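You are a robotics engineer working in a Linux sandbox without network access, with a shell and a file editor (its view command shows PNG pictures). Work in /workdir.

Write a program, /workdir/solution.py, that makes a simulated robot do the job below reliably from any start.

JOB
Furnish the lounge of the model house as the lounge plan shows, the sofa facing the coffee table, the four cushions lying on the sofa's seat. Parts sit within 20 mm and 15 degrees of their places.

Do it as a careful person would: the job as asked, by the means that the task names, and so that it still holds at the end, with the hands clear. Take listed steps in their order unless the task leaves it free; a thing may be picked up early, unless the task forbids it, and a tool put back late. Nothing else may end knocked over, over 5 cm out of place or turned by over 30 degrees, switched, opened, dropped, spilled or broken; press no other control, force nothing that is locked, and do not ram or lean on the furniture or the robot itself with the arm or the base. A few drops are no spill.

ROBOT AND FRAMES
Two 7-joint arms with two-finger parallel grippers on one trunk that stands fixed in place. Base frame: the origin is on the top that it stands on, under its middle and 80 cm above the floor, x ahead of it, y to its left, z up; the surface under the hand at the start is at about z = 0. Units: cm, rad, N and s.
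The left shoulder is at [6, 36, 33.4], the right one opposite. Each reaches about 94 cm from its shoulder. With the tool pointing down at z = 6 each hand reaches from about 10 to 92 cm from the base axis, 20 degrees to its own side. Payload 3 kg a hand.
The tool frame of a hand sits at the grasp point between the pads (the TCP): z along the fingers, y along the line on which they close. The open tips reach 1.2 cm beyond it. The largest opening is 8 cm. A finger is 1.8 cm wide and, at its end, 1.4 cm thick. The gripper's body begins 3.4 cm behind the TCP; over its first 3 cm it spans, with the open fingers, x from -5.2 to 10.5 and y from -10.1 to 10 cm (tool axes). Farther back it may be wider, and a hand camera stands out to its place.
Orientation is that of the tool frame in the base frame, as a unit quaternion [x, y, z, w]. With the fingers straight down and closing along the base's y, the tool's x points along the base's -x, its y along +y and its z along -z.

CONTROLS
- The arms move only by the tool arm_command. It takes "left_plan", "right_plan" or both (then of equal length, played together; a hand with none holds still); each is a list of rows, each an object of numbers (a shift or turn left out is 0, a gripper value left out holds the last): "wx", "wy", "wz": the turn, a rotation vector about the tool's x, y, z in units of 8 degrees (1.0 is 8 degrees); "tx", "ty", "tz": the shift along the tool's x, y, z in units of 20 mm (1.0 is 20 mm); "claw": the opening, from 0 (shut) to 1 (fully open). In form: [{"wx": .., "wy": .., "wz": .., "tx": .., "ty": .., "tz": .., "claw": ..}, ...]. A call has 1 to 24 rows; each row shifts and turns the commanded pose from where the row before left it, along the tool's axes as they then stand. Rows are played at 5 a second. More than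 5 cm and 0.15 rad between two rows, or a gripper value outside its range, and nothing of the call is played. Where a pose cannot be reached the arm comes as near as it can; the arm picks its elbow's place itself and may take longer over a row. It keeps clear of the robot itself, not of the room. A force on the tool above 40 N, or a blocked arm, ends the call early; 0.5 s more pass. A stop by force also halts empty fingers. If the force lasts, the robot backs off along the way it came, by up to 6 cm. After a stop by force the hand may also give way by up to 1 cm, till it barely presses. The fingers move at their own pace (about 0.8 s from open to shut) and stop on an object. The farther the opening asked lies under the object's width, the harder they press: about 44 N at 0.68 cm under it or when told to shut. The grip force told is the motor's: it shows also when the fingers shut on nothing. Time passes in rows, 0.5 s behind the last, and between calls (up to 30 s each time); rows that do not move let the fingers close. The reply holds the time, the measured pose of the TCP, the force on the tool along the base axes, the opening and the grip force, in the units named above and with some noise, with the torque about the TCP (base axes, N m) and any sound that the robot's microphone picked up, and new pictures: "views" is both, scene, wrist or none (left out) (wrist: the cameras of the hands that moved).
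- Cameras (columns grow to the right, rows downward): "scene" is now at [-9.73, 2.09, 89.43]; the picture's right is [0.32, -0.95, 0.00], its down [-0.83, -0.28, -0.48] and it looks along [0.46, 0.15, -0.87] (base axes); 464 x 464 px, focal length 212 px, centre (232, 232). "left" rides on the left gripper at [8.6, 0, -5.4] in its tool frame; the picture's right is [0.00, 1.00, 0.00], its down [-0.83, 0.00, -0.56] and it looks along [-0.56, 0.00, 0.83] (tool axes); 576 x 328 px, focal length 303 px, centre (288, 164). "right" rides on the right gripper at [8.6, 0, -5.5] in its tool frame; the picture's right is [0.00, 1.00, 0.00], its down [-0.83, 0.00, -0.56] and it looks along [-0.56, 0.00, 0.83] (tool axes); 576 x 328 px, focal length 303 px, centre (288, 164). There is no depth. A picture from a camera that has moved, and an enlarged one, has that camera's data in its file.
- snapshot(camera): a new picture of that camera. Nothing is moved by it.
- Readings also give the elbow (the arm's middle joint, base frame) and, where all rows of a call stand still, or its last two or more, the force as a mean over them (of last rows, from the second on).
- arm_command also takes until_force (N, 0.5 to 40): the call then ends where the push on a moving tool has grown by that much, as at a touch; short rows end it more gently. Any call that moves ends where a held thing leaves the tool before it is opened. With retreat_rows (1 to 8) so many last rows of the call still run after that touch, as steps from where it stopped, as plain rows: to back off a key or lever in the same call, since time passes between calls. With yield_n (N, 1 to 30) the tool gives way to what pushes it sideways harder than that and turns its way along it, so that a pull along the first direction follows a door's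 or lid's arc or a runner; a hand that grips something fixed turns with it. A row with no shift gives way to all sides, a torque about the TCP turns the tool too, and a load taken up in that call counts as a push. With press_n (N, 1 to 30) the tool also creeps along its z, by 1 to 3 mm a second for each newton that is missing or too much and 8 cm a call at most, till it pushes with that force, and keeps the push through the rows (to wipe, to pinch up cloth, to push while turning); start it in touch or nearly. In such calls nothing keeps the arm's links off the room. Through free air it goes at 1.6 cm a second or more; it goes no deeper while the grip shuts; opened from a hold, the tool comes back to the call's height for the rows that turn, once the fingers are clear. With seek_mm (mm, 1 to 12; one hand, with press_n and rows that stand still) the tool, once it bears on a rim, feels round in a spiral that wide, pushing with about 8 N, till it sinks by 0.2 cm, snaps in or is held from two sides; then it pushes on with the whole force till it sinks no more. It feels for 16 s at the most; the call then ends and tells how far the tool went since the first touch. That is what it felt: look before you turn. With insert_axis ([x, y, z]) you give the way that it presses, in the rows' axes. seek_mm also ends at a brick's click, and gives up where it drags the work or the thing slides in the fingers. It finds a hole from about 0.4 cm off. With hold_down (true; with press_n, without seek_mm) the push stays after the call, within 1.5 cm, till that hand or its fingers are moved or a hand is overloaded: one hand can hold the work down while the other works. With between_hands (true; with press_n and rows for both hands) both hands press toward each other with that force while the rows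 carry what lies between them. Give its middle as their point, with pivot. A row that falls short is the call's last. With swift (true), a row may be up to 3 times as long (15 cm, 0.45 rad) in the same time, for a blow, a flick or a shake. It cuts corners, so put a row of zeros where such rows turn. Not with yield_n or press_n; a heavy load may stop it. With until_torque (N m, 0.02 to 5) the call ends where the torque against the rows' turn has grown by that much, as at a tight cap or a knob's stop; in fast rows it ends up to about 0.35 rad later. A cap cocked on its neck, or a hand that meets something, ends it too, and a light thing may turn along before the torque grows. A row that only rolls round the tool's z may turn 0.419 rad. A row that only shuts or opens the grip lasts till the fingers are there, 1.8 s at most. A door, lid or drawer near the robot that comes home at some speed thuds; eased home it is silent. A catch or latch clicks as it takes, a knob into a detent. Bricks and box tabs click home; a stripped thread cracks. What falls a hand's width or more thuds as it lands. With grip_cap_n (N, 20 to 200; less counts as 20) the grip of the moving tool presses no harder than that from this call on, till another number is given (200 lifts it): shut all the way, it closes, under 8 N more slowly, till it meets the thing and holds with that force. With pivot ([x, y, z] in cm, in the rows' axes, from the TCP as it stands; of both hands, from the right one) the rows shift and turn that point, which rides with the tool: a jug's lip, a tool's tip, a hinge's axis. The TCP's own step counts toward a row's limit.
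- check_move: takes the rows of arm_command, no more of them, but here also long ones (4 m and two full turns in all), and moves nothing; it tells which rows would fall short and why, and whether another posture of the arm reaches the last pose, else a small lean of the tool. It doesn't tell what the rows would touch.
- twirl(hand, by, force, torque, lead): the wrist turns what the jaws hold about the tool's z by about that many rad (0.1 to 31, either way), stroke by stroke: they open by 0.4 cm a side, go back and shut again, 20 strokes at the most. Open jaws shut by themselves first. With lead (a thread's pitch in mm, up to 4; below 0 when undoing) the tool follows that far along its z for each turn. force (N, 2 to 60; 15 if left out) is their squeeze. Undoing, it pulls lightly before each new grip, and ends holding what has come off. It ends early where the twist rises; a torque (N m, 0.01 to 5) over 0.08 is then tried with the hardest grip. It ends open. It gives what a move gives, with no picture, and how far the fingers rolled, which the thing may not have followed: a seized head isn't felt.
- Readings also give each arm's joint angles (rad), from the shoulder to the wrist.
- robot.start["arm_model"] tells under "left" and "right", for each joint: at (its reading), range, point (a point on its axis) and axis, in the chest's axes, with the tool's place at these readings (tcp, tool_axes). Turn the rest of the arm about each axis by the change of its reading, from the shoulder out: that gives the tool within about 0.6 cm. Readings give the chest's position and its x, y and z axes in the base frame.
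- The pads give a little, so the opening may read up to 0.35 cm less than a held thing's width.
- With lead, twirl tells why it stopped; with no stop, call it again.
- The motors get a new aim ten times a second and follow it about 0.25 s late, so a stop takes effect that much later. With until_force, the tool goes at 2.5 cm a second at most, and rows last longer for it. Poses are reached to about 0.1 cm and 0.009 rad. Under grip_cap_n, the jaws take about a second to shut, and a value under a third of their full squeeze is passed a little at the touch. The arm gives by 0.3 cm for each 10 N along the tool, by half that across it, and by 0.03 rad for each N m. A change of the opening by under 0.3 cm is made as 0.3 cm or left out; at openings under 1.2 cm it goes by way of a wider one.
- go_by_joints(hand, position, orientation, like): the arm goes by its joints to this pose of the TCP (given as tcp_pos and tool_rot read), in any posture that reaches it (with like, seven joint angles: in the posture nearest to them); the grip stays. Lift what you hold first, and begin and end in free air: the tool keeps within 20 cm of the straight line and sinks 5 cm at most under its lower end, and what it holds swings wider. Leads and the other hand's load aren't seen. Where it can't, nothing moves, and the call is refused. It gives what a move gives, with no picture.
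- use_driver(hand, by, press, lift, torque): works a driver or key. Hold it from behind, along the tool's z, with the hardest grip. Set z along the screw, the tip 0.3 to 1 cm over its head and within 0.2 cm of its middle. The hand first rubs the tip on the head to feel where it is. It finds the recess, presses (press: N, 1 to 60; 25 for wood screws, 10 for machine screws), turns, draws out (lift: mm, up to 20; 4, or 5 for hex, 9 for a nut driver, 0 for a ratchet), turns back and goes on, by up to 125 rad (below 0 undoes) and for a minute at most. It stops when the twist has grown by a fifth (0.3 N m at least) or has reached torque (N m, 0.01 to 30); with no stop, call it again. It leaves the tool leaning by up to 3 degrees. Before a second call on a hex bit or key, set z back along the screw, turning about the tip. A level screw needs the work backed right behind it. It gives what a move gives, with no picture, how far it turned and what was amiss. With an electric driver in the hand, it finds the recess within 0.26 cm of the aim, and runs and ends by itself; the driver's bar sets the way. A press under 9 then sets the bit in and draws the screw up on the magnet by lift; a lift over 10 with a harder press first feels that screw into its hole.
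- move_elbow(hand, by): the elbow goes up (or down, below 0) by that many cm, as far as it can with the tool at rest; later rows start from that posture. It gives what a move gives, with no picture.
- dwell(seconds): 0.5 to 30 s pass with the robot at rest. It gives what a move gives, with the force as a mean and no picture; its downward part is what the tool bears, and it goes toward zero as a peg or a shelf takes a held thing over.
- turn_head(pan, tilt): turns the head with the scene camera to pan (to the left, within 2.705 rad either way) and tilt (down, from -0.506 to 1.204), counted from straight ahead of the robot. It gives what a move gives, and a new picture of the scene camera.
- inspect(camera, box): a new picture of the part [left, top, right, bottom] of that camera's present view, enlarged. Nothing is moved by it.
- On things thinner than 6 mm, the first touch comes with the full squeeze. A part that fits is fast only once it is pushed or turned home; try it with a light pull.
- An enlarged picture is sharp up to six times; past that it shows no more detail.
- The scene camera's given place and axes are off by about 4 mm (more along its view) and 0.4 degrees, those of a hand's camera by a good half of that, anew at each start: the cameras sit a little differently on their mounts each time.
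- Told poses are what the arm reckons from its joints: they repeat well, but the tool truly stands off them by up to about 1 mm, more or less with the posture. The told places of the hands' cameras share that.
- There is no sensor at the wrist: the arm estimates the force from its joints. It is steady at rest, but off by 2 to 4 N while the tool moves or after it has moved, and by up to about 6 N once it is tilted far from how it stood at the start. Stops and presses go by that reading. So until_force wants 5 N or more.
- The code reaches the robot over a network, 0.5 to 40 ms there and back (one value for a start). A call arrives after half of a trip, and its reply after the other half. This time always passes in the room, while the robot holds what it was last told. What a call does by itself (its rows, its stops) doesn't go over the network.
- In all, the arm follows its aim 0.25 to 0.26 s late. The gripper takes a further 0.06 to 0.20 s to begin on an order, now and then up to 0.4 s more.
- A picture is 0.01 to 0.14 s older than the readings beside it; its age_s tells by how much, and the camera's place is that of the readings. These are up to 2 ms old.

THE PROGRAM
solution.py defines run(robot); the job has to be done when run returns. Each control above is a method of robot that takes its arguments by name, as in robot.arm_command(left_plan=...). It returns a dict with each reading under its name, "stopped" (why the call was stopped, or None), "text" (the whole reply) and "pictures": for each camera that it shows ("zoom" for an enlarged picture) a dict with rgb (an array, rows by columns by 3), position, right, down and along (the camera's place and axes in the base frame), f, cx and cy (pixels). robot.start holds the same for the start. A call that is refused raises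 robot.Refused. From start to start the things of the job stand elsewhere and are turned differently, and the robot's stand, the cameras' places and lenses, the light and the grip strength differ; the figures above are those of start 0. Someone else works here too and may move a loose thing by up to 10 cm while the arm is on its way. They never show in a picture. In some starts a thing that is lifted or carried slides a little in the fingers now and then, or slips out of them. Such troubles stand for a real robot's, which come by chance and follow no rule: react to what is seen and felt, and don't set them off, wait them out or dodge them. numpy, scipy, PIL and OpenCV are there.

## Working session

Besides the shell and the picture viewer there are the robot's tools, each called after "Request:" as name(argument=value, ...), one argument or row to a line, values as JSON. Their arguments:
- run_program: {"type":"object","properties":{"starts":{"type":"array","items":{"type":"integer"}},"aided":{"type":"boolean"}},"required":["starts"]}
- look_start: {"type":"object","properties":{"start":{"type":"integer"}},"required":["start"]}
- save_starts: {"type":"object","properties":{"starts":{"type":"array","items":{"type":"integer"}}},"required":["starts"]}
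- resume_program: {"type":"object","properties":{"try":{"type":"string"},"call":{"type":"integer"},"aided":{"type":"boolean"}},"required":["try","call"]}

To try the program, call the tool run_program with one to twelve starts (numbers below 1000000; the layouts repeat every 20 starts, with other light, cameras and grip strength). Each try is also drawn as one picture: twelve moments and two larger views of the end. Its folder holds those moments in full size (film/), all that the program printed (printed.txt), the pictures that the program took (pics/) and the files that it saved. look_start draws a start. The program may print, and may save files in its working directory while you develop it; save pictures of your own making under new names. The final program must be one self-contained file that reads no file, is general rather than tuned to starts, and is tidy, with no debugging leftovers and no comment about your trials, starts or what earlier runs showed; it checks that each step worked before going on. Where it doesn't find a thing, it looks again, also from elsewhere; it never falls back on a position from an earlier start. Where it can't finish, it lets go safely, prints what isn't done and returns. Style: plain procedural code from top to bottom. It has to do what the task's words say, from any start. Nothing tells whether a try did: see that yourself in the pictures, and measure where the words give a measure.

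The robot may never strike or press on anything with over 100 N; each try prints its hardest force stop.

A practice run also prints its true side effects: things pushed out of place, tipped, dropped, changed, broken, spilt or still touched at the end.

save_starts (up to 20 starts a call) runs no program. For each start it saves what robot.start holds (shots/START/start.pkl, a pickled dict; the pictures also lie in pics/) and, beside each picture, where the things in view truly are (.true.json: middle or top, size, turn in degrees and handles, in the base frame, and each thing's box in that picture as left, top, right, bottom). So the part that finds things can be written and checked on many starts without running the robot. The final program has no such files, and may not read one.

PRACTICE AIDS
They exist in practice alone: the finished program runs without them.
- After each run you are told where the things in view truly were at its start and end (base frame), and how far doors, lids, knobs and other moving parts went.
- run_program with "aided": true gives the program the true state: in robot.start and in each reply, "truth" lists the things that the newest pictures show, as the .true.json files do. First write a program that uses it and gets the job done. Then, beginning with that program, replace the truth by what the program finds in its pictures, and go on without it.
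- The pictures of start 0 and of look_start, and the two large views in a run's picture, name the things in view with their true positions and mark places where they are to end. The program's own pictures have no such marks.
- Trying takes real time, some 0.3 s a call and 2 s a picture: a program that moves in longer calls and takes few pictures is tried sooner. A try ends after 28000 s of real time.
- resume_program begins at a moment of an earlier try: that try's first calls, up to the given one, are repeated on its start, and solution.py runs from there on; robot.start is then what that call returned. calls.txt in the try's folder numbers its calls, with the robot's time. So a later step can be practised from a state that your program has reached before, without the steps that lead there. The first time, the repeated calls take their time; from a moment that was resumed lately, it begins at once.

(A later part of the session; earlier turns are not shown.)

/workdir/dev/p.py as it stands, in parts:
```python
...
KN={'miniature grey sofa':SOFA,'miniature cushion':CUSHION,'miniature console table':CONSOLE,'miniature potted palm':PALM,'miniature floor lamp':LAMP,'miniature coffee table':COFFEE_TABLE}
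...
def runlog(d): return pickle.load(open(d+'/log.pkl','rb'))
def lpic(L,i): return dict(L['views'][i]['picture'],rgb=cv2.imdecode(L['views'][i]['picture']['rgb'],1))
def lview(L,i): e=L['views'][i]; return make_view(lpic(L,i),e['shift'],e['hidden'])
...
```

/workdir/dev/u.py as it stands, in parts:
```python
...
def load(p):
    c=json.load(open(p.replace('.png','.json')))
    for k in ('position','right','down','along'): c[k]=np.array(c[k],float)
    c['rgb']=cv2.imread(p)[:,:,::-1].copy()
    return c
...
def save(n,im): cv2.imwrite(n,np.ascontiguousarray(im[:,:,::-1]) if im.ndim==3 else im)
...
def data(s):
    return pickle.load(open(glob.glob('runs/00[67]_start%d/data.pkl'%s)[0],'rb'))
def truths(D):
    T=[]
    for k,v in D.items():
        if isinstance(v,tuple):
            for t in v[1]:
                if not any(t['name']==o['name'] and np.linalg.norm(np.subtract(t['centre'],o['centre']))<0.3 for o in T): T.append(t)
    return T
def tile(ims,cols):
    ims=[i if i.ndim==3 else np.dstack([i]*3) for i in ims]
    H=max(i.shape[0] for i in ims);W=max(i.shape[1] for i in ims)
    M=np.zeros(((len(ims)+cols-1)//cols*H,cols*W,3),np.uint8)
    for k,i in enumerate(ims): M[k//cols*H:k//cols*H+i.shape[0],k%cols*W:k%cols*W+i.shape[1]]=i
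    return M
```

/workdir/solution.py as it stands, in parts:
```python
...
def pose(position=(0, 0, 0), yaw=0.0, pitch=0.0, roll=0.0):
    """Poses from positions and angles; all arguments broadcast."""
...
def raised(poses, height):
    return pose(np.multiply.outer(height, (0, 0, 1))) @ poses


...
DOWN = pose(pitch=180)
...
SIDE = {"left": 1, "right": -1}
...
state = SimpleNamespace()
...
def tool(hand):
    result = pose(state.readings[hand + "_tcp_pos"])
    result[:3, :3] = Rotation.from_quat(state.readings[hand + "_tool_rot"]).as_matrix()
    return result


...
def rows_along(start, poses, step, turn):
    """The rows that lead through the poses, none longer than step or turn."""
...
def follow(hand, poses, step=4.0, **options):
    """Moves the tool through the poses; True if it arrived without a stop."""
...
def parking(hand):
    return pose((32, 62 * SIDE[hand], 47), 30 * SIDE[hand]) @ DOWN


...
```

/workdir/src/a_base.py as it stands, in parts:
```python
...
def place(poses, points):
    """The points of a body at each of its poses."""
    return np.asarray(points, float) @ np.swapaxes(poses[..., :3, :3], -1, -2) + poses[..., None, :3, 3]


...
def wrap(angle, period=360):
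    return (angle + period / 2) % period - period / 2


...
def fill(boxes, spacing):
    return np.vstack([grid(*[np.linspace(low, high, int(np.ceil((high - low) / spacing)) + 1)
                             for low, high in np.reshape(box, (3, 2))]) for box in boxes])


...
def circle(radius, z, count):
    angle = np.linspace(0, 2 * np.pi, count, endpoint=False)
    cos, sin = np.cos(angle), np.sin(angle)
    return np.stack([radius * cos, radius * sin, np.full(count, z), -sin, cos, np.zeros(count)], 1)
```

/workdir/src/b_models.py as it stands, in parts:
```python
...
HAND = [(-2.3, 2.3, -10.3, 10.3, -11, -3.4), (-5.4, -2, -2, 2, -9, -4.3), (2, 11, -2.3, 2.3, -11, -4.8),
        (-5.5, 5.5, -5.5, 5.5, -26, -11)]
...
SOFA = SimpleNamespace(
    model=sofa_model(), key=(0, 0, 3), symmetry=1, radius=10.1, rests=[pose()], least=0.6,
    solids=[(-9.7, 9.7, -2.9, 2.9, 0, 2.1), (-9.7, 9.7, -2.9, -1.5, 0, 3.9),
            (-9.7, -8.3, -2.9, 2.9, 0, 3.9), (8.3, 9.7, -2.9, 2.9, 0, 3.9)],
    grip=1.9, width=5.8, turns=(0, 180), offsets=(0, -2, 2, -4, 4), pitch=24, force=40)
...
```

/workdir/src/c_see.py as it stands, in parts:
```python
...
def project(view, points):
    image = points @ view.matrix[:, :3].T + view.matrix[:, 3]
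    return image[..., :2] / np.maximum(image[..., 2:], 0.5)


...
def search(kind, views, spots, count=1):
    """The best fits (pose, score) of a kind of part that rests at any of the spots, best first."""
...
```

```bash
cd /workdir && python3 - <<'E'
exec(open('dev/p.py').read())
L=runlog('runs/012_start1')
last=None
for i,v in enumerate(L['views']):
    p=[t for t in v['truth'] if 'palm' in t['name']]
    if p:
        k=(np.round(p[0]['centre'],1).tolist(),p[0]['tilt'])
        if k!=last: print(i,v['call'],v['tag'],k)
        last=k; lastcall=v['call']
        if i<100: print('      seen',i,v['call'],end=';')
E
sed -n 30,60p runs/012_start1/calls.txt | cut -c1-200; cat runs/012_start1/printed.txt
```

```text
0 4 calib  ([47.0, -30.6, 1.1], 0)
      seen 0 4;      seen 1 6;      seen 2 8;      seen 3 9;      seen 4 12;      seen 5 14;      seen 6 16;      seen 7 18;      seen 9 22;      seen 16 36;      seen 17 38;      seen 18 40;      seen 19 42;      seen 20 44;      seen 21 54;      seen 22 62;      seen 23 66;      seen 24 68;      seen 25 70;      seen 26 72;      seen 27 76;      seen 28 86;      seen 29 94;      seen 30 96;      seen 31 98;      seen 33 102;      seen 34 106;      seen 35 116;      seen 36 124;      seen 37 127;      seen 38 129;      seen 40 133;      seen 41 136;      seen 42 145;      seen 43 153;      seen 71 250;      seen 72 252;      seen 73 254;      seen 74 256;75 258 glance front grey cushion ([42.4, -27.0, 1.2], 20)
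      seen 75 258;76 268 inhand front grey cushion ([41.0, -27.5, 0.6], 79)
      seen 76 268;      seen 85 306;      seen 86 308;      seen 87 310;      seen 88 312;      seen 89 314;      seen 90 316;      seen 91 318;      seen 92 320;      seen 93 322;      seen 94 324;      seen 95 326;      seen 96 328;      seen 97 332;98 342 inhand palm ([47.5, 10.0, 7.3], 12)
      seen 98 342;99 350 glance palm ([47.6, 9.8, 6.0], 0)
      seen 99 350;105 370 inhand palm ([47.1, 9.8, 9.9], 1)
106 378 glance palm ([47.0, 9.9, 6.0], 0)
30 41.0 s snapshot
31 42.3 s arm_command
32 42.3 s snapshot
33 43.5 s arm_command
34 43.5 s snapshot
35 51.7 s arm_command
36 51.8 s inspect
37 52.7 s arm_command
38 52.7 s inspect
39 53.8 s arm_command
40 53.9 s inspect
41 55.0 s arm_command
42 55.0 s inspect
43 58.4 s arm_command
44 58.5 s snapshot
45 58.6 s check_move
46 62.5 s arm_command
47 63.2 s arm_command
48 65.4 s arm_command
49 67.5 s arm_command
50 69.3 s arm_command
51 70.4 s arm_command
52 75.8 s arm_command
53 78.1 s arm_command
54 78.1 s snapshot
55 78.9 s arm_command
56 82.0 s arm_command
57 84.1 s arm_command
58 85.2 s arm_command
59 86.6 s arm_command
60 87.5 s arm_command
The lounge is furnished as the plan shows.
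```

View /workdir/runs/012_start1/film.png

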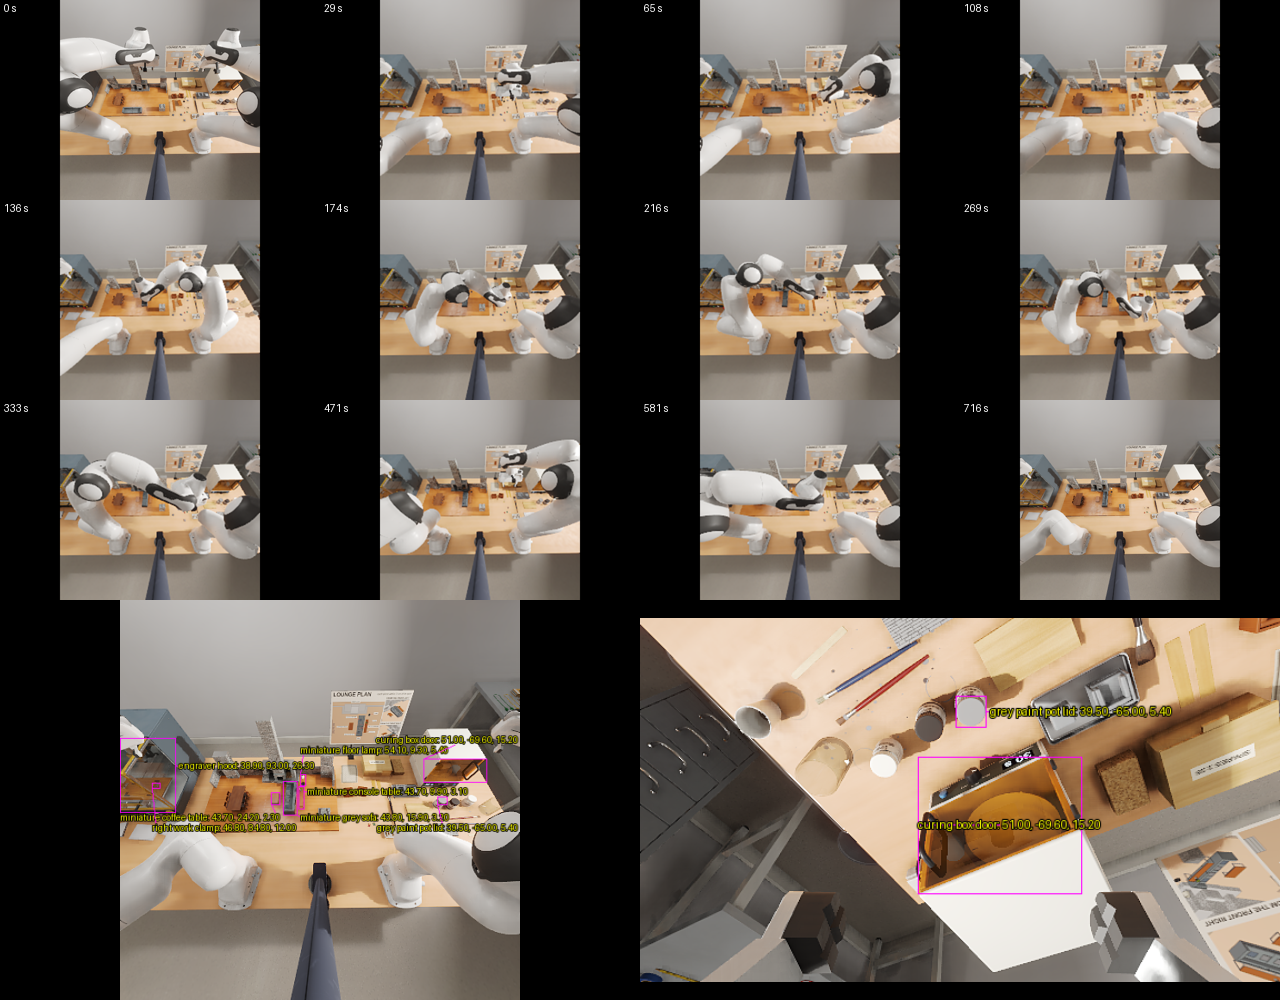

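```bash
cd /workdir && python3 - <<'E'
exec(open('dev/p.py').read())
for s in range(20):
    D=data(s); H=D['H']; out=[]
    for t in truths(D):
        if t['name'] in KN and KN[t['name']] is not SOFA:
            c=np.array(t['centre']); r=np.hypot(c[0]-6,c[1]+36); l=np.hypot(c[0]-6,c[1]-36)
            if r<22 or l<30 and r>75 or c[0]<19: out.append('%s(%.0f,%.0f) r%.0f l%.0f'%(t['name'].split()[-1 if 'table' not in t['name'] else 1],c[0],c[1],r,l))
    print(s,np.round(H,0),out)
E
```

```text
0 [45. 46.  0.] []
1 [45. 26.  0.] ['cushion(20,-25) r18 l62']
2 [45. 26.  0.] ['cushion(20,-20) r21 l58']
3 [45. 56.  0.] []
4 [45. 26.  0.] ['palm(20,-24) r19 l61', 'cushion(20,-28) r16 l65']
5 [45. 26.  0.] ['cushion(23,-25) r20 l64']
6 [45. 51.  0.] []
7 [45. 46.  0.] []
8 [45. 26.  0.] ['palm(20,-22) r20 l60', 'cushion(23,-27) r19 l65']
9 [40. 51.  0.] ['cushion(17,1) r38 l37', 'cushion(16,8) r45 l30']
10 [45. 46.  0.] []
11 [40. 56.  0.] ['cushion(16,18) r54 l21', 'cushion(15,14) r50 l24']
12 [45. 26.  0.] ['cushion(24,-25) r21 l63', 'cushion(19,-29) r15 l66']
13 [45. 26.  0.] ['cushion(19,-20) r21 l57']
14 [45. 26.  0.] ['cushion(21,-22) r21 l59', 'lamp(24,-27) r21 l65']
15 [45. 26.  0.] ['cushion(20,-22) r20 l60', 'cushion(24,-27) r20 l66', 'cushion(20,-26) r17 l64']
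16 [45. 26.  0.] ['cushion(19,-23) r19 l61', 'cushion(22,-30) r17 l68']
17 [45. 26.  0.] []
18 [45. 66.  0.] []
19 [45. 61.  0.] []
```

```bash
cd /workdir && python3 - <<'E'
exec(open('dev/p.py').read())
import collections
A=collections.defaultdict(list)
for s in range(20):
    D=data(s); H=D['H']
    for t in truths(D):
        if t['name'] not in KN: A[t['name']].append([*(np.array(t['centre'])-H),*t.get('size',[0,0,0]),t.get('yaw',0)])
for k,v in A.items():
    v=np.array(v); print('%-32s n=%2d'%(k,len(v)),'x %.0f..%.0f y %.0f..%.0f z %.1f..%.1f'%(v[:,0].min(),v[:,0].max(),v[:,1].min(),v[:,1].max(),v[:,2].min(),v[:,2].max()),'size',np.round(v[:,3:6].max(0),1))
E
```

```text
curing box door                  n=18 x 6..6 y -96..-96 z 15.2..15.2 size [0. 0. 0.]
miniature box tree               n=15 x 15..15 y -10..-10 z 12.8..12.8 size [1.1 1.1 1.2]
miniature armchair               n=40 x 2..3 y -50..-42 z 1.8..1.8 size [4.6 5.4 3.6]
floor veneer strip               n=40 x 6..8 y -62..-56 z 0.1..0.1 size [11.   2.1  0.2]
keep box lid                     n=20 x 20..21 y -61..-61 z 5.9..5.9 size [0. 0. 0.]
soft dusting brush               n=20 x -8..-8 y -66..-66 z 0.5..0.5 size [20.   2.6  1.1]
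resin armchair print             n=19 x 4..4 y -72..-72 z 2.2..2.2 size [4.6 5.4 3.6]
miniature vase                   n=20 x -12..-12 y -53..-53 z 0.9..0.9 size [1.  1.  1.7]
miniature fruit bowl             n=20 x -12..-12 y -56..-56 z 0.4..0.4 size [1.8 1.8 0.8]
wooden keep box                  n= 9 x 21..21 y -61..-61 z 2.8..2.8 size [16.  12.   5.5]
miniature book                   n=60 x -25..-8 y -57..-46 z 0.2..0.2 size [1.2 1.6 0.4]
miniature log                    n=211 x -22..14 y -65..-7 z 0.7..4.7 size [1.4 2.8 1. ]
log dish                         n=20 x -22..-22 y -62..-62 z 0.7..0.7 size [7.5 5.5 1.4]
miniature rug                    n=20 x 17..17 y -45..-45 z 0.1..0.1 size [0. 0. 0.]
model house                      n=20 x 0..0 y 0..0 z 20.6..20.6 size [72.  40.  41.2]
miniature dining chair           n=20 x -6..1 y 15..15 z 3.5..3.5 size [3.7 2.5 4.5]
grey paint pot lid               n=11 x -6..-6 y -91..-91 z 5.4..5.4 size [4.2 4.2 1.2]
miniature dining table           n= 1 x -2..-2 y 18..18 z 3.4..3.4 size [ 6.9 15.5  4.2]
engraver hood                    n= 4 x -6..-6 y 67..67 z 26.3..26.3 size [0. 0. 0.]
right work clamp                 n= 1 x 2..2 y 59..59 z 12.0..12.0 size [0. 0. 0.]
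```

```bash
cd /workdir && python3 - <<'E'
exec(open('dev/p.py').read())
ims=[]
for s in (18,11):
    c=load('shots/%d/pics/000_scene.png'%s) if glob.glob('shots/%d/pics/000_scene.png'%s) else None
    print(glob.glob('shots/%d/pics/*'%s))
    if c is not None: ims.append(cv2.resize(c['rgb'][:320],None,fx=1.7,fy=1.7,interpolation=cv2.INTER_CUBIC))
D=data(18); ims+= [D['house'][0]['rgb'],D['plan'][0]['rgb']]
save('v/a.png',tile(ims,2))
E
```

```text
['shots/18/pics/000_scene.png', 'shots/18/pics/000_left.json', 'shots/18/pics/000_left.png', 'shots/18/pics/000_scene.json', 'shots/18/pics/000_scene.true.json', 'shots/18/pics/000_right.true.json', 'shots/18/pics/000_right.png', 'shots/18/pics/000_left.true.json', 'shots/18/pics/000_right.json']
['shots/11/pics/000_scene.png', 'shots/11/pics/000_left.json', 'shots/11/pics/000_left.png', 'shots/11/pics/000_scene.json', 'shots/11/pics/000_scene.true.json', 'shots/11/pics/000_right.true.json', 'shots/11/pics/000_right.png', 'shots/11/pics/000_left.true.json', 'shots/11/pics/000_right.json']
```

View /workdir/v/a.png

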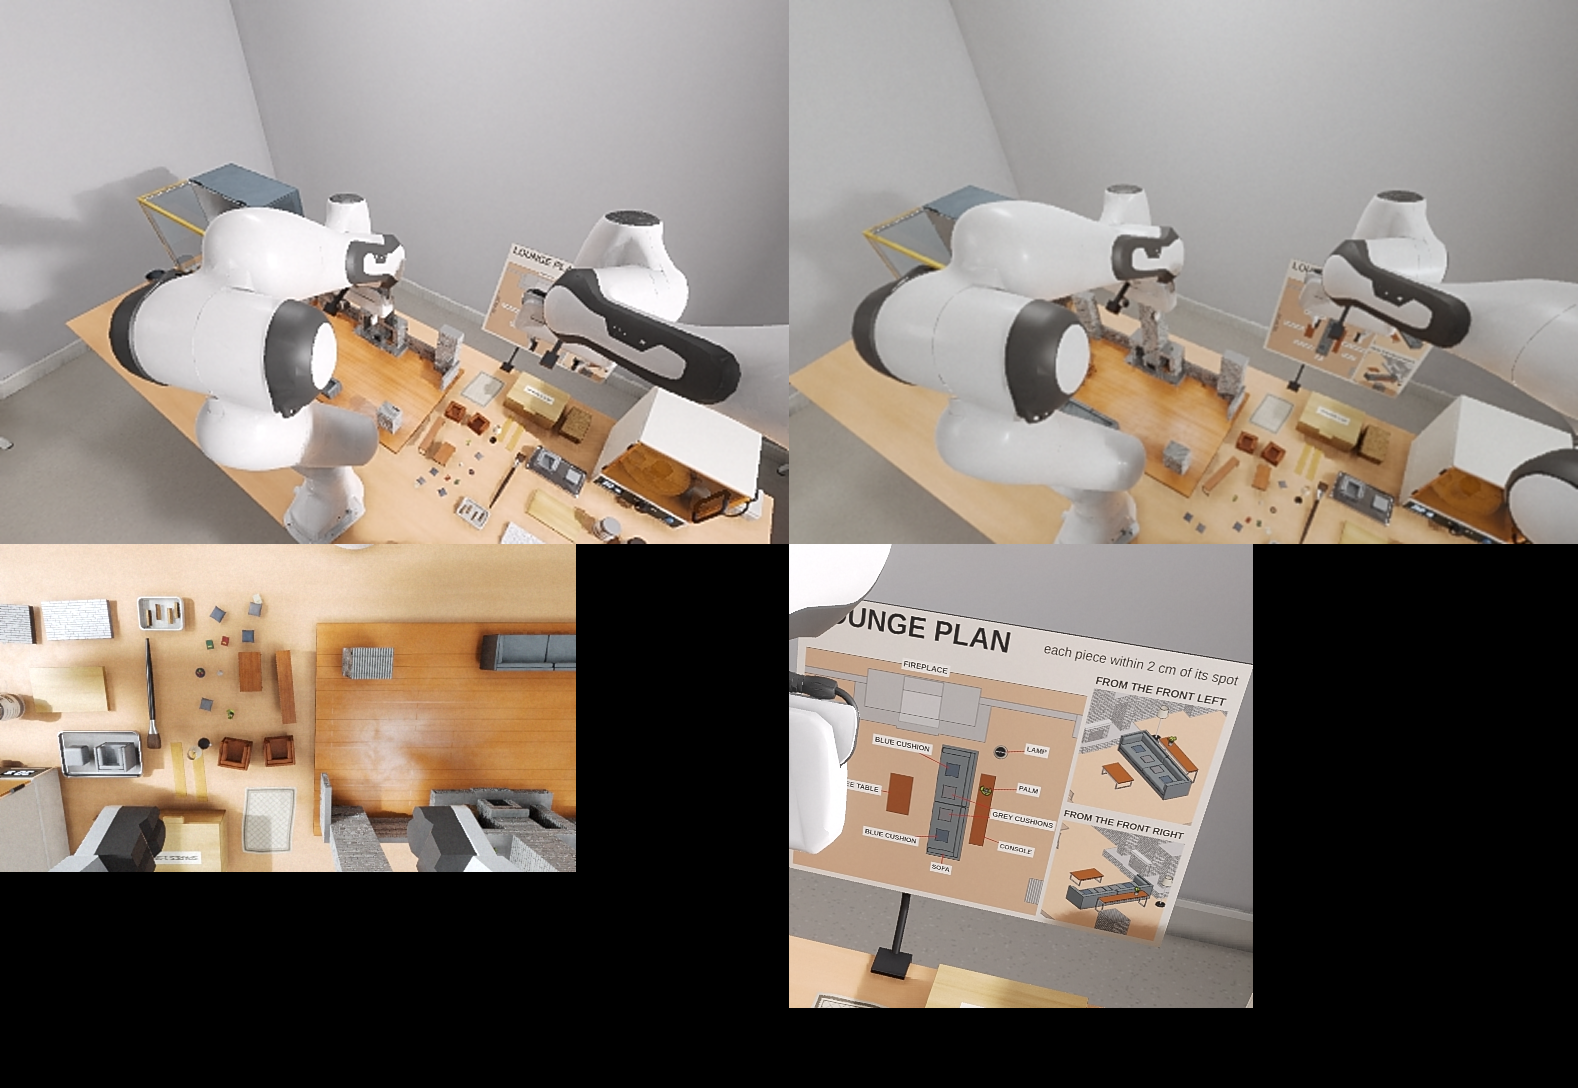

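```bash
cd /workdir && cat > dev/e1.py <<'E'

import pickle
def run(robot):
    state.robot, state.readings = robot, robot.start
    for hand in SIDE:
        follow(hand, [raised(tool(hand), 47 - tool(hand)[2, 3])])
    for hand in SIDE:
        follow(hand, [parking(hand)])
    follow('left',[pose((32,0,40),-60)@DOWN, pose((36,-12,14),-90)@DOWN])
    print(state.readings['text'])
    out=[]
    for x,y in ((19,-29),(20,-25),(19,-20),(24,-27),(16,-15),(24,-18),(28,-28)):
        for yaw in (-220,-180,-135,-90,-45,0,45,90):
            # approach level at z 7, then go down to 1.4, then up in 3 cm steps
            start=tool('left')
            ps=[pose((34,-14,9),(yaw-90)/2)@DOWN,pose((32,-16,8),yaw)@DOWN]+[pose((x,y,z),yaw)@DOWN for z in (7,1.4,7,10,14,18,22,26,30,34,38,42)]
            rows=rows_along(start,ps,100,120)
            t=robot.check_move(left_plan=rows)['text']
            out.append((x,y,yaw,t)); 
    pickle.dump(out,open('out.pkl','wb'))
E
cat src/*.py dev/e1.py > solution.py
```

```text
(no output)
```

Request:
run_program(
  starts=[1],
  aided=true,
)

```text
start 1: the program ran to its end; ended at 14 s after 61 calls; force stops 0; side effects: none; picture: runs/013_start1/film.png
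truly, at the start (base frame, cm): miniature grey sofa middle [30.0, 28.0, 3.2], turned 0.0 degrees; miniature console table middle [35.3, -15.0, 1.9], turned -88.0 degrees; miniature potted palm middle [47.0, -30.6, 1.1], turned 5.0 degrees; miniature floor lamp middle [41.4, -27.3, 4.2], turned -176.0 degrees; miniature coffee table middle [38.8, -21.9, 1.1], turned -77.0 degrees; miniature box tree middle [59.7, 16.3, 12.8], turned -90.0 degrees; miniature log middle [58.9, 17.8, 4.7], turned -90.0 degrees; miniature log middle [58.7, 17.0, 4.4], turned -90.0 degrees; model house middle [45.0, 26.0, 20.6], turned -90.0 degrees; miniature log middle [59.0, 18.5, 4.4], turned -90.0 degrees; miniature log middle [59.0, 16.5, 3.4], turned -90.0 degrees; miniature log middle [58.7, 18.4, 3.5], turned -90.0 degrees; miniature log middle [58.9, 19.0, 3.4], turned -90.0 degrees; resin armchair print middle [48.5, -46.1, 2.2], turned 0.0 degrees; keep box lid middle [65.6, -35.0, 5.9], turned to -0.0 degrees (shut 0.0, open 105.0); curing box door middle [51.0, -69.6, 15.2], turned to 0.0 degrees (shut 0.0, open 115.0)
truly, at the end (base frame, cm): miniature grey sofa middle [30.0, 28.0, 3.2], turned 0.0 degrees; miniature console table middle [35.3, -15.0, 1.9], turned -88.0 degrees; miniature potted palm middle [47.0, -30.6, 1.1], turned 5.0 degrees; miniature floor lamp middle [41.4, -27.3, 4.2], turned -176.0 degrees; miniature coffee table middle [38.8, -21.9, 1.1], turned -77.0 degrees; miniature armchair middle [47.5, -16.5, 1.8], turned 5.0 degrees; miniature armchair middle [48.0, -24.5, 1.8], turned -10.0 degrees; floor veneer strip middle [52.0, -32.5, 0.1], turned 0.0 degrees; log dish middle [23.5, -36.5, 0.7], turned -90.0 degrees; miniature rug middle [62.4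, -18.8, 0.1], its own corners [[55.4, -13.3, 0.1], [55.3, -23.2, 0.1], [69.2, -24.0, 0.1], [69.3, -14.2, 0.1]], 100% lying open; soft dusting brush middle [37.5, -39.6, 0.5], turned -1.0 degrees; floor veneer strip middle [52.0, -35.7, 0.1], turned 2.0 degrees; miniature box tree middle [59.7, 16.3, 12.8], turned -90.0 degrees; curing box door middle [51.0, -69.6, 15.2], turned to 0.0 degrees (shut 0.0, open 115.0); miniature log middle [58.7, 17.0, 4.4], turned -90.0 degrees; miniature log middle [59.0, 16.5, 3.4], turned -90.0 degrees
truly, parts that move: keep box lid turns from 0 (shut) to 105 (open) degrees: -0 at the start, -0 to -0 on the way, -0 at the end; curing box door turns from 0 (shut) to 115 (open) degrees: 0 at the start, 0 to 0 on the way, 0 at the end
clock: 13.2
left_tcp_pos: [35.74, -12.07, 14.05]
left_tool_rot: [0.708, 0.707, -0.001, 0.001]
left_contact_force: [-0.8, 0.6, 0.7]
left_moment: [0.06, -0.08, 0.17]
left_gripper_width: 8.0
left_grasp_force: 0.1
left_joint angles: [0.719, 0.347, 0.295, 2.166, -0.162, 0.644, -0.447]
left_elbow: [18.11, 22.2, 60.4]
right_tcp_pos: [32.02, -62.02, 47.07]
right_tool_rot: [0.259, 0.966, -0.002, 0.0]
right_contact_force: [1.1, -0.1, 1.1]
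right_moment: [-0.17, 0.24, -0.03]
right_gripper_width: 8.0
right_grasp_force: 0.0
right_joint angles: [-0.407, -0.635, -0.279, 2.29, -0.168, 1.466, -0.093]
right_elbow: [-6.19, -33.18, 63.6]
left joints allow a turn about the tool's z of: [3.665, -3.142]
chest position: [-0.03, 0.02, 33.39]
chest axes: [[1.0, -0.0001, 0.0], [0.0001, 1.0, 0.0], [0.0, 0.0, 1.0]]
head pan, tilt: [-0.014, 1.038]
```

```bash
cd /workdir && python3 - <<'E'
import pickle,re
o=pickle.load(open('runs/013_start1/out.pkl','rb'))
for x,y,yaw,t in o: print(x,y,yaw,t[:330].replace('left hand would fall short: ','').replace('row ','r'))
E
```

```text
19 -29 -220 r3, 4, 5, 6, 7, 8, 9, 10, 11, 12, 13, 14 (r3: the arm would meet the robot's body; short by 5.8 cm and 0.0 rad; another posture of the arm reaches the last pose)
19 -29 -180 r3, 4, 5, 6, 7, 8, 9, 10, 11, 12, 13, 14 (r3: the arm would meet the other arm; short by 1.2 cm and 0.0 rad; another posture of the arm reaches the last pose)
19 -29 -135 r3, 4, 5, 6, 7, 8, 9, 10, 11, 12, 13, 14 (r3: the arm would meet the other arm; short by 2.3 cm and 0.0 rad; another posture of the arm reaches the last pose)
19 -29 -90 r3, 4, 5, 6, 7, 8, 9, 10, 11, 12, 13, 14 (r3: the arm would meet the robot's body; short by 4.3 cm and 0.0 rad; another posture of the arm reaches the last pose)
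19 -29 -45 r3, 4, 5, 6, 7, 8, 9, 10, 11, 12, 13, 14 (r3: the arm would meet the robot's body; short by 5.9 cm and 0.0 rad; another posture of the arm reaches the last pose)
19 -29 0 r3, 4, 5, 6, 7, 8, 9, 10, 11, 12, 13, 14 (r3: the arm would meet the other arm; short by 5.8 cm and 0.0 rad; another posture of the arm reaches the last pose)
19 -29 45 r3, 4, 5, 6, 7, 8, 9, 10, 11, 12, 13, 14 (r3: the arm would meet the other arm; short by 6.8 cm and 0.0 rad; another posture of the arm reaches the last pose)
19 -29 90 r3, 4, 5, 6, 7, 8, 9, 10, 11, 12, 13, 14 (r3: the arm would meet the robot's body; short by 16.5 cm and 0.0 rad; another posture of the arm reaches the last pose)
20 -25 -220 r3, 4, 5, 6, 7, 8, 9, 10, 11, 12, 13, 14 (r3: the arm would meet the robot's body; short by 2.7 cm and 0.0 rad; another posture of the arm reaches the last pose)
20 -25 -180 r10, 11, 12, 13, 14 (r10: the arm would meet the other arm; short by 1.7 cm and 0.0 rad; another posture of the arm reaches the last pose)
20 -25 -135 r10, 11, 12, 13, 14 (r10: the arm would meet the other arm; short by 1.1 cm and 0.0 rad; another posture of the arm reaches the last pose)
20 -25 -90 r4, 5, 6, 7, 8, 9, 10, 11, 12, 13, 14 (r4: the arm would meet the robot's body; short by 5.4 cm and 0.0 rad; another posture of the arm reaches the last pose)
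20 -25 -45 r3, 4, 5, 6, 7, 8, 9, 10, 11, 12, 13, 14 (r3: the arm would meet the robot's body; short by 2.8 cm and 0.0 rad; another posture of the arm reaches the last pose)
20 -25 0 r3, 4, 5, 6, 7, 9, 10, 11, 12, 13, 14 (r3: the arm would meet the other arm; short by 0.8 cm and 0.0 rad; another posture of the arm reaches the last pose)
20 -25 45 r3, 4, 5, 6, 7, 8, 9, 10, 11, 12, 13, 14 (r3: the arm would meet the robot's body; short by 3.6 cm and 0.0 rad; another posture of the arm reaches the last pose)
20 -25 90 r3, 4, 5, 6, 7, 8, 9, 10, 11, 12, 13, 14 (r3: the arm would meet the robot's body; short by 13.0 cm and 0.0 rad; another posture of the arm reaches the last pose)
19 -20 -220 r8, 9, 10, 11, 12, 13, 14 (r8: the arm would meet the other arm; short by 1.5 cm and 0.0 rad; another posture of the arm reaches the last pose)
19 -20 -180 every ris in reach
19 -20 -135 every ris in reach
19 -20 -90 r10, 11, 12, 13, 14 (r10: the arm would meet the other arm; short by 3.6 cm and 0.0 rad; another posture of the arm reaches the last pose)
19 -20 -45 r4, 5, 8, 9, 10, 11, 12, 13, 14 (r4: the arm would meet the robot's body; short by 4.0 cm and 0.0 rad; another posture of the arm reaches the last pose)
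19 -20 0 r10, 11, 12, 13, 14 (r10: the arm would meet the other arm; short by 0.5 cm and 0.0 rad; another posture of the arm reaches the last pose)
19 -20 45 r3, 4, 5, 6, 7, 8, 9, 10, 11, 12, 13, 14 (r3: the arm would meet the robot's body; short by 1.0 cm and 0.0 rad; another posture of the arm reaches the last pose)
19 -20 90 r3, 4, 5, 6, 7, 8, 9, 10, 11, 12, 13, 14 (r3: the arm would meet the robot's body; short by 10.5 cm and 0.0 rad; another posture of the arm reaches the last pose)
24 -27 -220 every ris in reach
24 -27 -180 every ris in reach
24 -27 -135 every ris in reach
24 -27 -90 r9, 10, 11, 12, 13, 14 (r9: the arm would meet the other arm; short by 3.0 cm and 0.0 rad; another posture of the arm reaches the last pose)
24 -27 -45 every ris in reach
24 -27 0 r10, 11, 12, 13, 14 (r10: the arm would meet the other arm; short by 3.5 cm and 0.0 rad; another posture of the arm reaches the last pose)
24 -27 45 r3, 4, 5, 6, 7, 8, 9, 10, 11, 12, 13, 14 (r3: the arm would meet the other arm; short by 2.3 cm and 0.0 rad; another posture of the arm reaches the last pose)
24 -27 90 r3, 4, 5, 6, 7, 8, 9, 10, 11, 12, 13, 14 (r3: the arm would meet the robot's body; short by 11.9 cm and 0.0 rad; another posture of the arm reaches the last pose)
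16 -15 -220 r9, 10, 11, 12, 13, 14 (r9: the arm would meet the other arm; short by 2.8 cm and 0.0 rad; another posture of the arm reaches the last pose)
16 -15 -180 r9, 10, 11, 12, 13, 14 (r9: the arm would meet the other arm; short by 2.4 cm and 0.0 rad; another posture of the arm reaches the last pose)
16 -15 -135 every ris in reach
16 -15 -90 every ris in reach
16 -15 -45 r9, 10, 11, 12, 13, 14 (r9: the arm would meet the other arm; short by 2.6 cm and 0.0 rad; another posture of the arm reaches the last pose)
16 -15 0 r11, 12, 13, 14 (r11: the arm would meet the other arm; short by 3.6 cm and 0.0 rad; another posture of the arm reaches the last pose)
16 -15 45 r10, 11, 12, 13, 14 (r10: the arm would meet the other arm; short by 3.6 cm and 0.0 rad; another posture of the arm reaches the last pose)
16 -15 90 r3, 4, 5, 6, 7, 8, 9, 10, 11, 12, 13, 14 (r3: the arm would meet the robot's body; short by 12.2 cm and 0.0 rad; another posture of the arm reaches the last pose)
24 -18 -220 every ris in reach
24 -18 -180 every ris in reach
24 -18 -135 every ris in reach
24 -18 -90 every ris in reach
24 -18 -45 every ris in reach
24 -18 0 every ris in reach
24 -18 45 every ris in reach
24 -18 90 r3, 4, 5, 6, 7, 8, 9, 10, 11, 12, 13, 14 (r3: the arm would meet the robot's body; short by 5.1 cm and 0.0 rad; another posture of the arm reaches the last pose)
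28 -28 -220 every ris in reach
28 -28 -180 every ris in reach
28 -28 -135 every ris in reach
28 -28 -90 every ris in reach
28 -28 -45 every ris in reach
28 -28 0 every ris in reach
28 -28 45 r6, 7, 8, 9, 10, 11, 12, 13, 14 (r6: the arm would meet the other arm; short by 0.9 cm and 0.0 rad; another posture of the arm reaches the last pose)
28 -28 90 r3, 4, 5, 6, 7, 8, 9, 10, 11, 12, 13, 14 (r3: the arm would meet the robot's body; short by 11.1 cm and 0.0 rad; another posture of the arm reaches the last pose)
```

```bash
cd /workdir && cat > dev/e1.py <<'E'

import pickle
def run(robot):
    state.robot, state.readings = robot, robot.start
    for hand in SIDE:
        follow(hand, [raised(tool(hand), 47 - tool(hand)[2, 3])])
    for hand in SIDE:
        follow(hand, [parking(hand)])
    follow('left',[pose((32,0,40),-60)@DOWN, pose((36,-12,14),-90)@DOWN])
    out=[]; rng=np.random.default_rng(0)
    for i in range(500):
        az=np.radians(rng.uniform(15,75)); d=np.array([np.cos(az),np.sin(az),0])
        z=rng.choice([1.4,1.4,1.4,4,7,7,10,14,20,28]); yaw=rng.uniform(-235,35); pitch=rng.choice([0,0,-12,12,-24,24,-36,36])
        a=pose(np.array([6,-36,z])+36*d,yaw,pitch)@DOWN; b=pose(np.array([6,-36,z])+9*d,yaw,pitch)@DOWN
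        mid=pose((38,-12,14),(yaw-90)/2)@DOWN
        rows=rows_along(tool('left'),[mid,a,b],100,170)
        out.append((az,z,yaw,pitch,robot.check_move(left_plan=rows)['text']))
    pickle.dump(out,open('out.pkl','wb'))
E
cat src/*.py dev/e1.py > solution.py
```

```text
(no output)
```

Request:
run_program(
  starts=[1],
  aided=true,
)

```text
start 1: the program ran to its end; ended at 18 s after 505 calls; force stops 0; side effects: none; picture: runs/014_start1/film.png
truly, at the start (base frame, cm): miniature grey sofa middle [30.0, 28.0, 3.2], turned 0.0 degrees; miniature console table middle [35.3, -15.0, 1.9], turned -88.0 degrees; miniature potted palm middle [47.0, -30.6, 1.1], turned 5.0 degrees; miniature floor lamp middle [41.4, -27.3, 4.2], turned -176.0 degrees; miniature coffee table middle [38.8, -21.9, 1.1], turned -77.0 degrees; miniature box tree middle [59.7, 16.3, 12.8], turned -90.0 degrees; miniature log middle [58.9, 17.8, 4.7], turned -90.0 degrees; miniature log middle [58.7, 17.0, 4.4], turned -90.0 degrees; model house middle [45.0, 26.0, 20.6], turned -90.0 degrees; miniature log middle [59.0, 18.5, 4.4], turned -90.0 degrees; miniature log middle [59.0, 16.5, 3.4], turned -90.0 degrees; miniature log middle [58.7, 18.4, 3.5], turned -90.0 degrees; miniature log middle [58.9, 19.0, 3.4], turned -90.0 degrees; resin armchair print middle [48.5, -46.1, 2.2], turned 0.0 degrees; keep box lid middle [65.6, -35.0, 5.9], turned to -0.0 degrees (shut 0.0, open 105.0); curing box door middle [51.0, -69.6, 15.2], turned to 0.0 degrees (shut 0.0, open 115.0)
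truly, at the end (base frame, cm): miniature grey sofa middle [30.0, 28.0, 3.2], turned 0.0 degrees; miniature console table middle [35.3, -15.0, 1.9], turned -88.0 degrees; miniature potted palm middle [47.0, -30.6, 1.1], turned 5.0 degrees; miniature floor lamp middle [41.4, -27.3, 4.2], turned -176.0 degrees; miniature coffee table middle [38.8, -21.9, 1.1], turned -77.0 degrees; miniature armchair middle [47.5, -16.5, 1.8], turned 5.0 degrees; miniature armchair middle [48.0, -24.5, 1.8], turned -10.0 degrees; floor veneer strip middle [52.0, -32.5, 0.1], turned 0.0 degrees; log dish middle [23.5, -36.5, 0.7], turned -90.0 degrees; miniature rug middle [62.4, -18.8, 0.1], its own corners [[55.4, -13.3, 0.1], [55.3, -23.2, 0.1], [69.2, -24.0, 0.1], [69.3, -14.2, 0.1]], 100% lying open; soft dusting brush middle [37.5, -39.6, 0.5], turned -1.0 degrees; floor veneer strip middle [52.0, -35.7, 0.1], turned 2.0 degrees; miniature box tree middle [59.7, 16.3, 12.8], turned -90.0 degrees; curing box door middle [51.0, -69.6, 15.2], turned to 0.0 degrees (shut 0.0, open 115.0); miniature log middle [58.7, 17.0, 4.4], turned -90.0 degrees; miniature log middle [59.0, 16.5, 3.4], turned -90.0 degrees
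truly, parts that move: keep box lid turns from 0 (shut) to 105 (open) degrees: -0 at the start, -0 to -0 on the way, -0 at the end; curing box door turns from 0 (shut) to 115 (open) degrees: 0 at the start, 0 to 0 on the way, 0 at the end
```

```bash
cd /workdir && cat > dev/fitbody.py <<'E'
exec(open('dev/p.py').read())
import re,collections
from scipy.optimize import least_squares
o=pickle.load(open('runs/014_start1/out.pkl','rb'))
S=[];C=collections.Counter()
for az,z,yaw,pitch,t in o:
    m=re.search(r'\(row (\d+): ([^;]*); short by ([\d.]+) cm and ([\d.]+)',t)
    if not m: C['ok']+=1; S.append((az,z,yaw,pitch,9,'ok')); continue
    C[m[1],m[2]]+=1
    if m[1]=='3' and 'meet' in m[2]: S.append((az,z,yaw,pitch,9+float(m[3]),m[2]))
print(C)
S=[s for s in S if s[5]!='ok']
A=np.array([s[:5] for s in S]); body=np.array(['body' in s[5] for s in S])
P=pose(np.column_stack([6+A[:,4]*np.cos(A[:,0]),-36+A[:,4]*np.sin(A[:,0]),A[:,1]]),A[:,2],A[:,3])@DOWN
pts=np.vstack([fill(HAND[:3],3.5),circle(5.5,-12,8)[:,:3],circle(5.5,-20,8)[:,:3],circle(5.5,-28,8)[:,:3],fill([(-1,1,-6,6,-2,0)],12)])
W=place(P,pts)-[6,-36,0]
def clear(p):
    r=np.hypot(W[...,0]-p[0],W[...,1]-p[1])
    a=r-np.interp(W[...,2],(0,12,18),p[2:5])
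    b=np.linalg.norm(W-[p[5],p[6],33.4],axis=-1)-p[7]
    return np.minimum(a,b).min(1)
r=least_squares(clear,[0,0,10,9,7,3,7,7],loss='soft_l1')
print(np.round(r.x,1)); c=clear(r.x); print(np.percentile(c,[2,10,25,50,75,90,98]).round(1))
for i in np.argsort(-abs(c))[:25]: print(np.round([np.degrees(A[i,0]),*A[i,1:]],0),S[i][5][-12:],round(c[i],1))
k=A[:,1]<2
print('low: radius by relative yaw and pitch')
rel=wrap(A[:,2]-np.degrees(A[:,0])-180)
for pi in (-36,-24,-12,0,12,24,36):
    kk=np.where(k&(A[:,3]==pi))[0]; kk=kk[np.argsort(rel[kk])]
    print(pi,' '.join('%.0f:%.0f'%(rel[i],A[i,4]) for i in kk))
E
python3 dev/fitbody.py
```

```text
Counter({('3', "the arm would meet the robot's body"): 279, ('3', 'the arm would meet the other arm'): 215, ('2', 'the arm is stretched'): 3, ('2', "the arm would meet the robot's body"): 2, 'ok': 1})
[0.5 0.6 8.2 9.6 6.2 3.  8.  5.9]
[-1.9 -1.1 -0.4  0.   0.4  0.9  2.3]
[ 74.   7. -25. -36.  34.] robot's body 13.7
[  75.    1. -110.   24.   36.] robot's body 8.4
[  16.   14. -124.   24.   27.] he other arm 8.0
[ 47.   1.  34. -36.  32.] robot's body 4.6
[  41.    7. -100.   36.   26.] he other arm 4.4
[  21.   14. -128.   12.   21.] he other arm 3.9
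[ 41.  28.  34. -24.  24.] he other arm -3.0
[  41.   20. -231.  -36.   14.] he other arm -2.9
[  27.   14. -136.   36.   30.] he other arm 2.9
[ 50.  28.  25. -24.  25.] he other arm -2.9
[  50.   14. -145.  -36.   12.] he other arm 2.8
[35.  7.  8. 24. 14.] he other arm -2.7
[ 20.  14.  15. -12.  22.] he other arm 2.6
[ 19.  10. -80.   0.  22.] he other arm 2.6
[31. 20. 27.  0. 18.] he other arm -2.5
[52. 14. 34. 12. 15.] he other arm -2.3
[ 43.   1. -44. -36.  22.] robot's body 2.2
[ 57.  10. -75.  36.  22.] he other arm 2.1
[  69.   14. -148.  -36.   14.] robot's body 2.1
[  19.    7. -119.   12.   20.] he other arm 2.0
[  59.    4. -140.    0.   17.] he other arm -2.0
[ 16.   1.  11. -36.  26.] robot's body -2.0
[ 48.   7. -43. -36.  22.] robot's body 2.0
[  45.    1. -135.   24.   21.] robot's body -1.9
[ 56.  14. -79. -36.  15.] robot's body 1.9
low: radius by relative yaw and pitch
-36 -125:23 -82:20 -77:19 -74:18 -74:19 -66:18 -53:15 -46:14 -42:13 -19:12 -15:12 -13:12 24:12 29:13 32:13 39:13 58:16 66:18 89:20 93:20 93:22 104:22 120:23 151:23 167:32 170:26 175:26
-24 -103:21 -95:21 -63:18 -62:17 -57:17 -41:14 -30:14 -23:14 -22:14 -20:14 9:14 61:18 64:18 87:20 109:22 119:22 135:20 150:21 153:21 160:22
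-12 -64:19 -60:18 -55:17 -49:16 -39:15 -21:15 15:15 17:15 22:15 38:14 43:15 50:16 66:19 93:21 99:21 100:21 115:20
0 -115:20 -90:20 -81:20 -69:20 -51:18 -39:17 -27:16 -13:16 -13:16 -10:16 -9:16 -7:16 -7:16 12:16 45:17 50:18 59:19 69:20 71:20 78:20 92:21 99:21 100:21 103:20 110:20 113:20 128:18 143:18 157:20 160:21 161:21 174:22 180:21
12 -107:20 -88:20 -60:20 -57:20 -32:19 -30:18 4:18 58:20 65:21 78:21 91:20 108:20 117:18 124:18 124:18 144:17 170:20
24 -171:18 -65:21 -35:22 -12:21 -5:36 -5:21 1:21 11:21 44:20 61:22 67:22 95:20 96:20 97:20 97:20 98:20 102:20 106:19 131:15 141:16 141:16 162:18
36 -90:20 -83:21 -75:21 -72:21 -56:22 -46:23 -34:23 -17:25 -7:26 20:26 54:23 108:18 135:14 135:14 137:14
```

```bash
cd /workdir && python3 - <<'E'
exec(open('dev/p.py').read())
L=runlog('runs/012_start1')
ims=[]
for i in (4,5,8,9,16,17,18,20,22,107,108,21):
    v=lview(L,i); im=lpic(L,i)['rgb']; t=[t for t in L['views'][i]['truth'] if 'lamp' in t['name']]
    if not t: continue
    c=project(v,np.array(t[0]['centre'])); h=int(6.5*v.f/np.linalg.norm(v.eye-t[0]['centre']))
    M=np.array([[150/h,0,150-c[0]*150/h],[0,150/h,150-c[1]*150/h]])
    ims.append(cv2.warpAffine(im,M,(300,300),flags=cv2.INTER_CUBIC))
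save('v/a.png',tile(ims,4))
E
```

```text
(no output)
```

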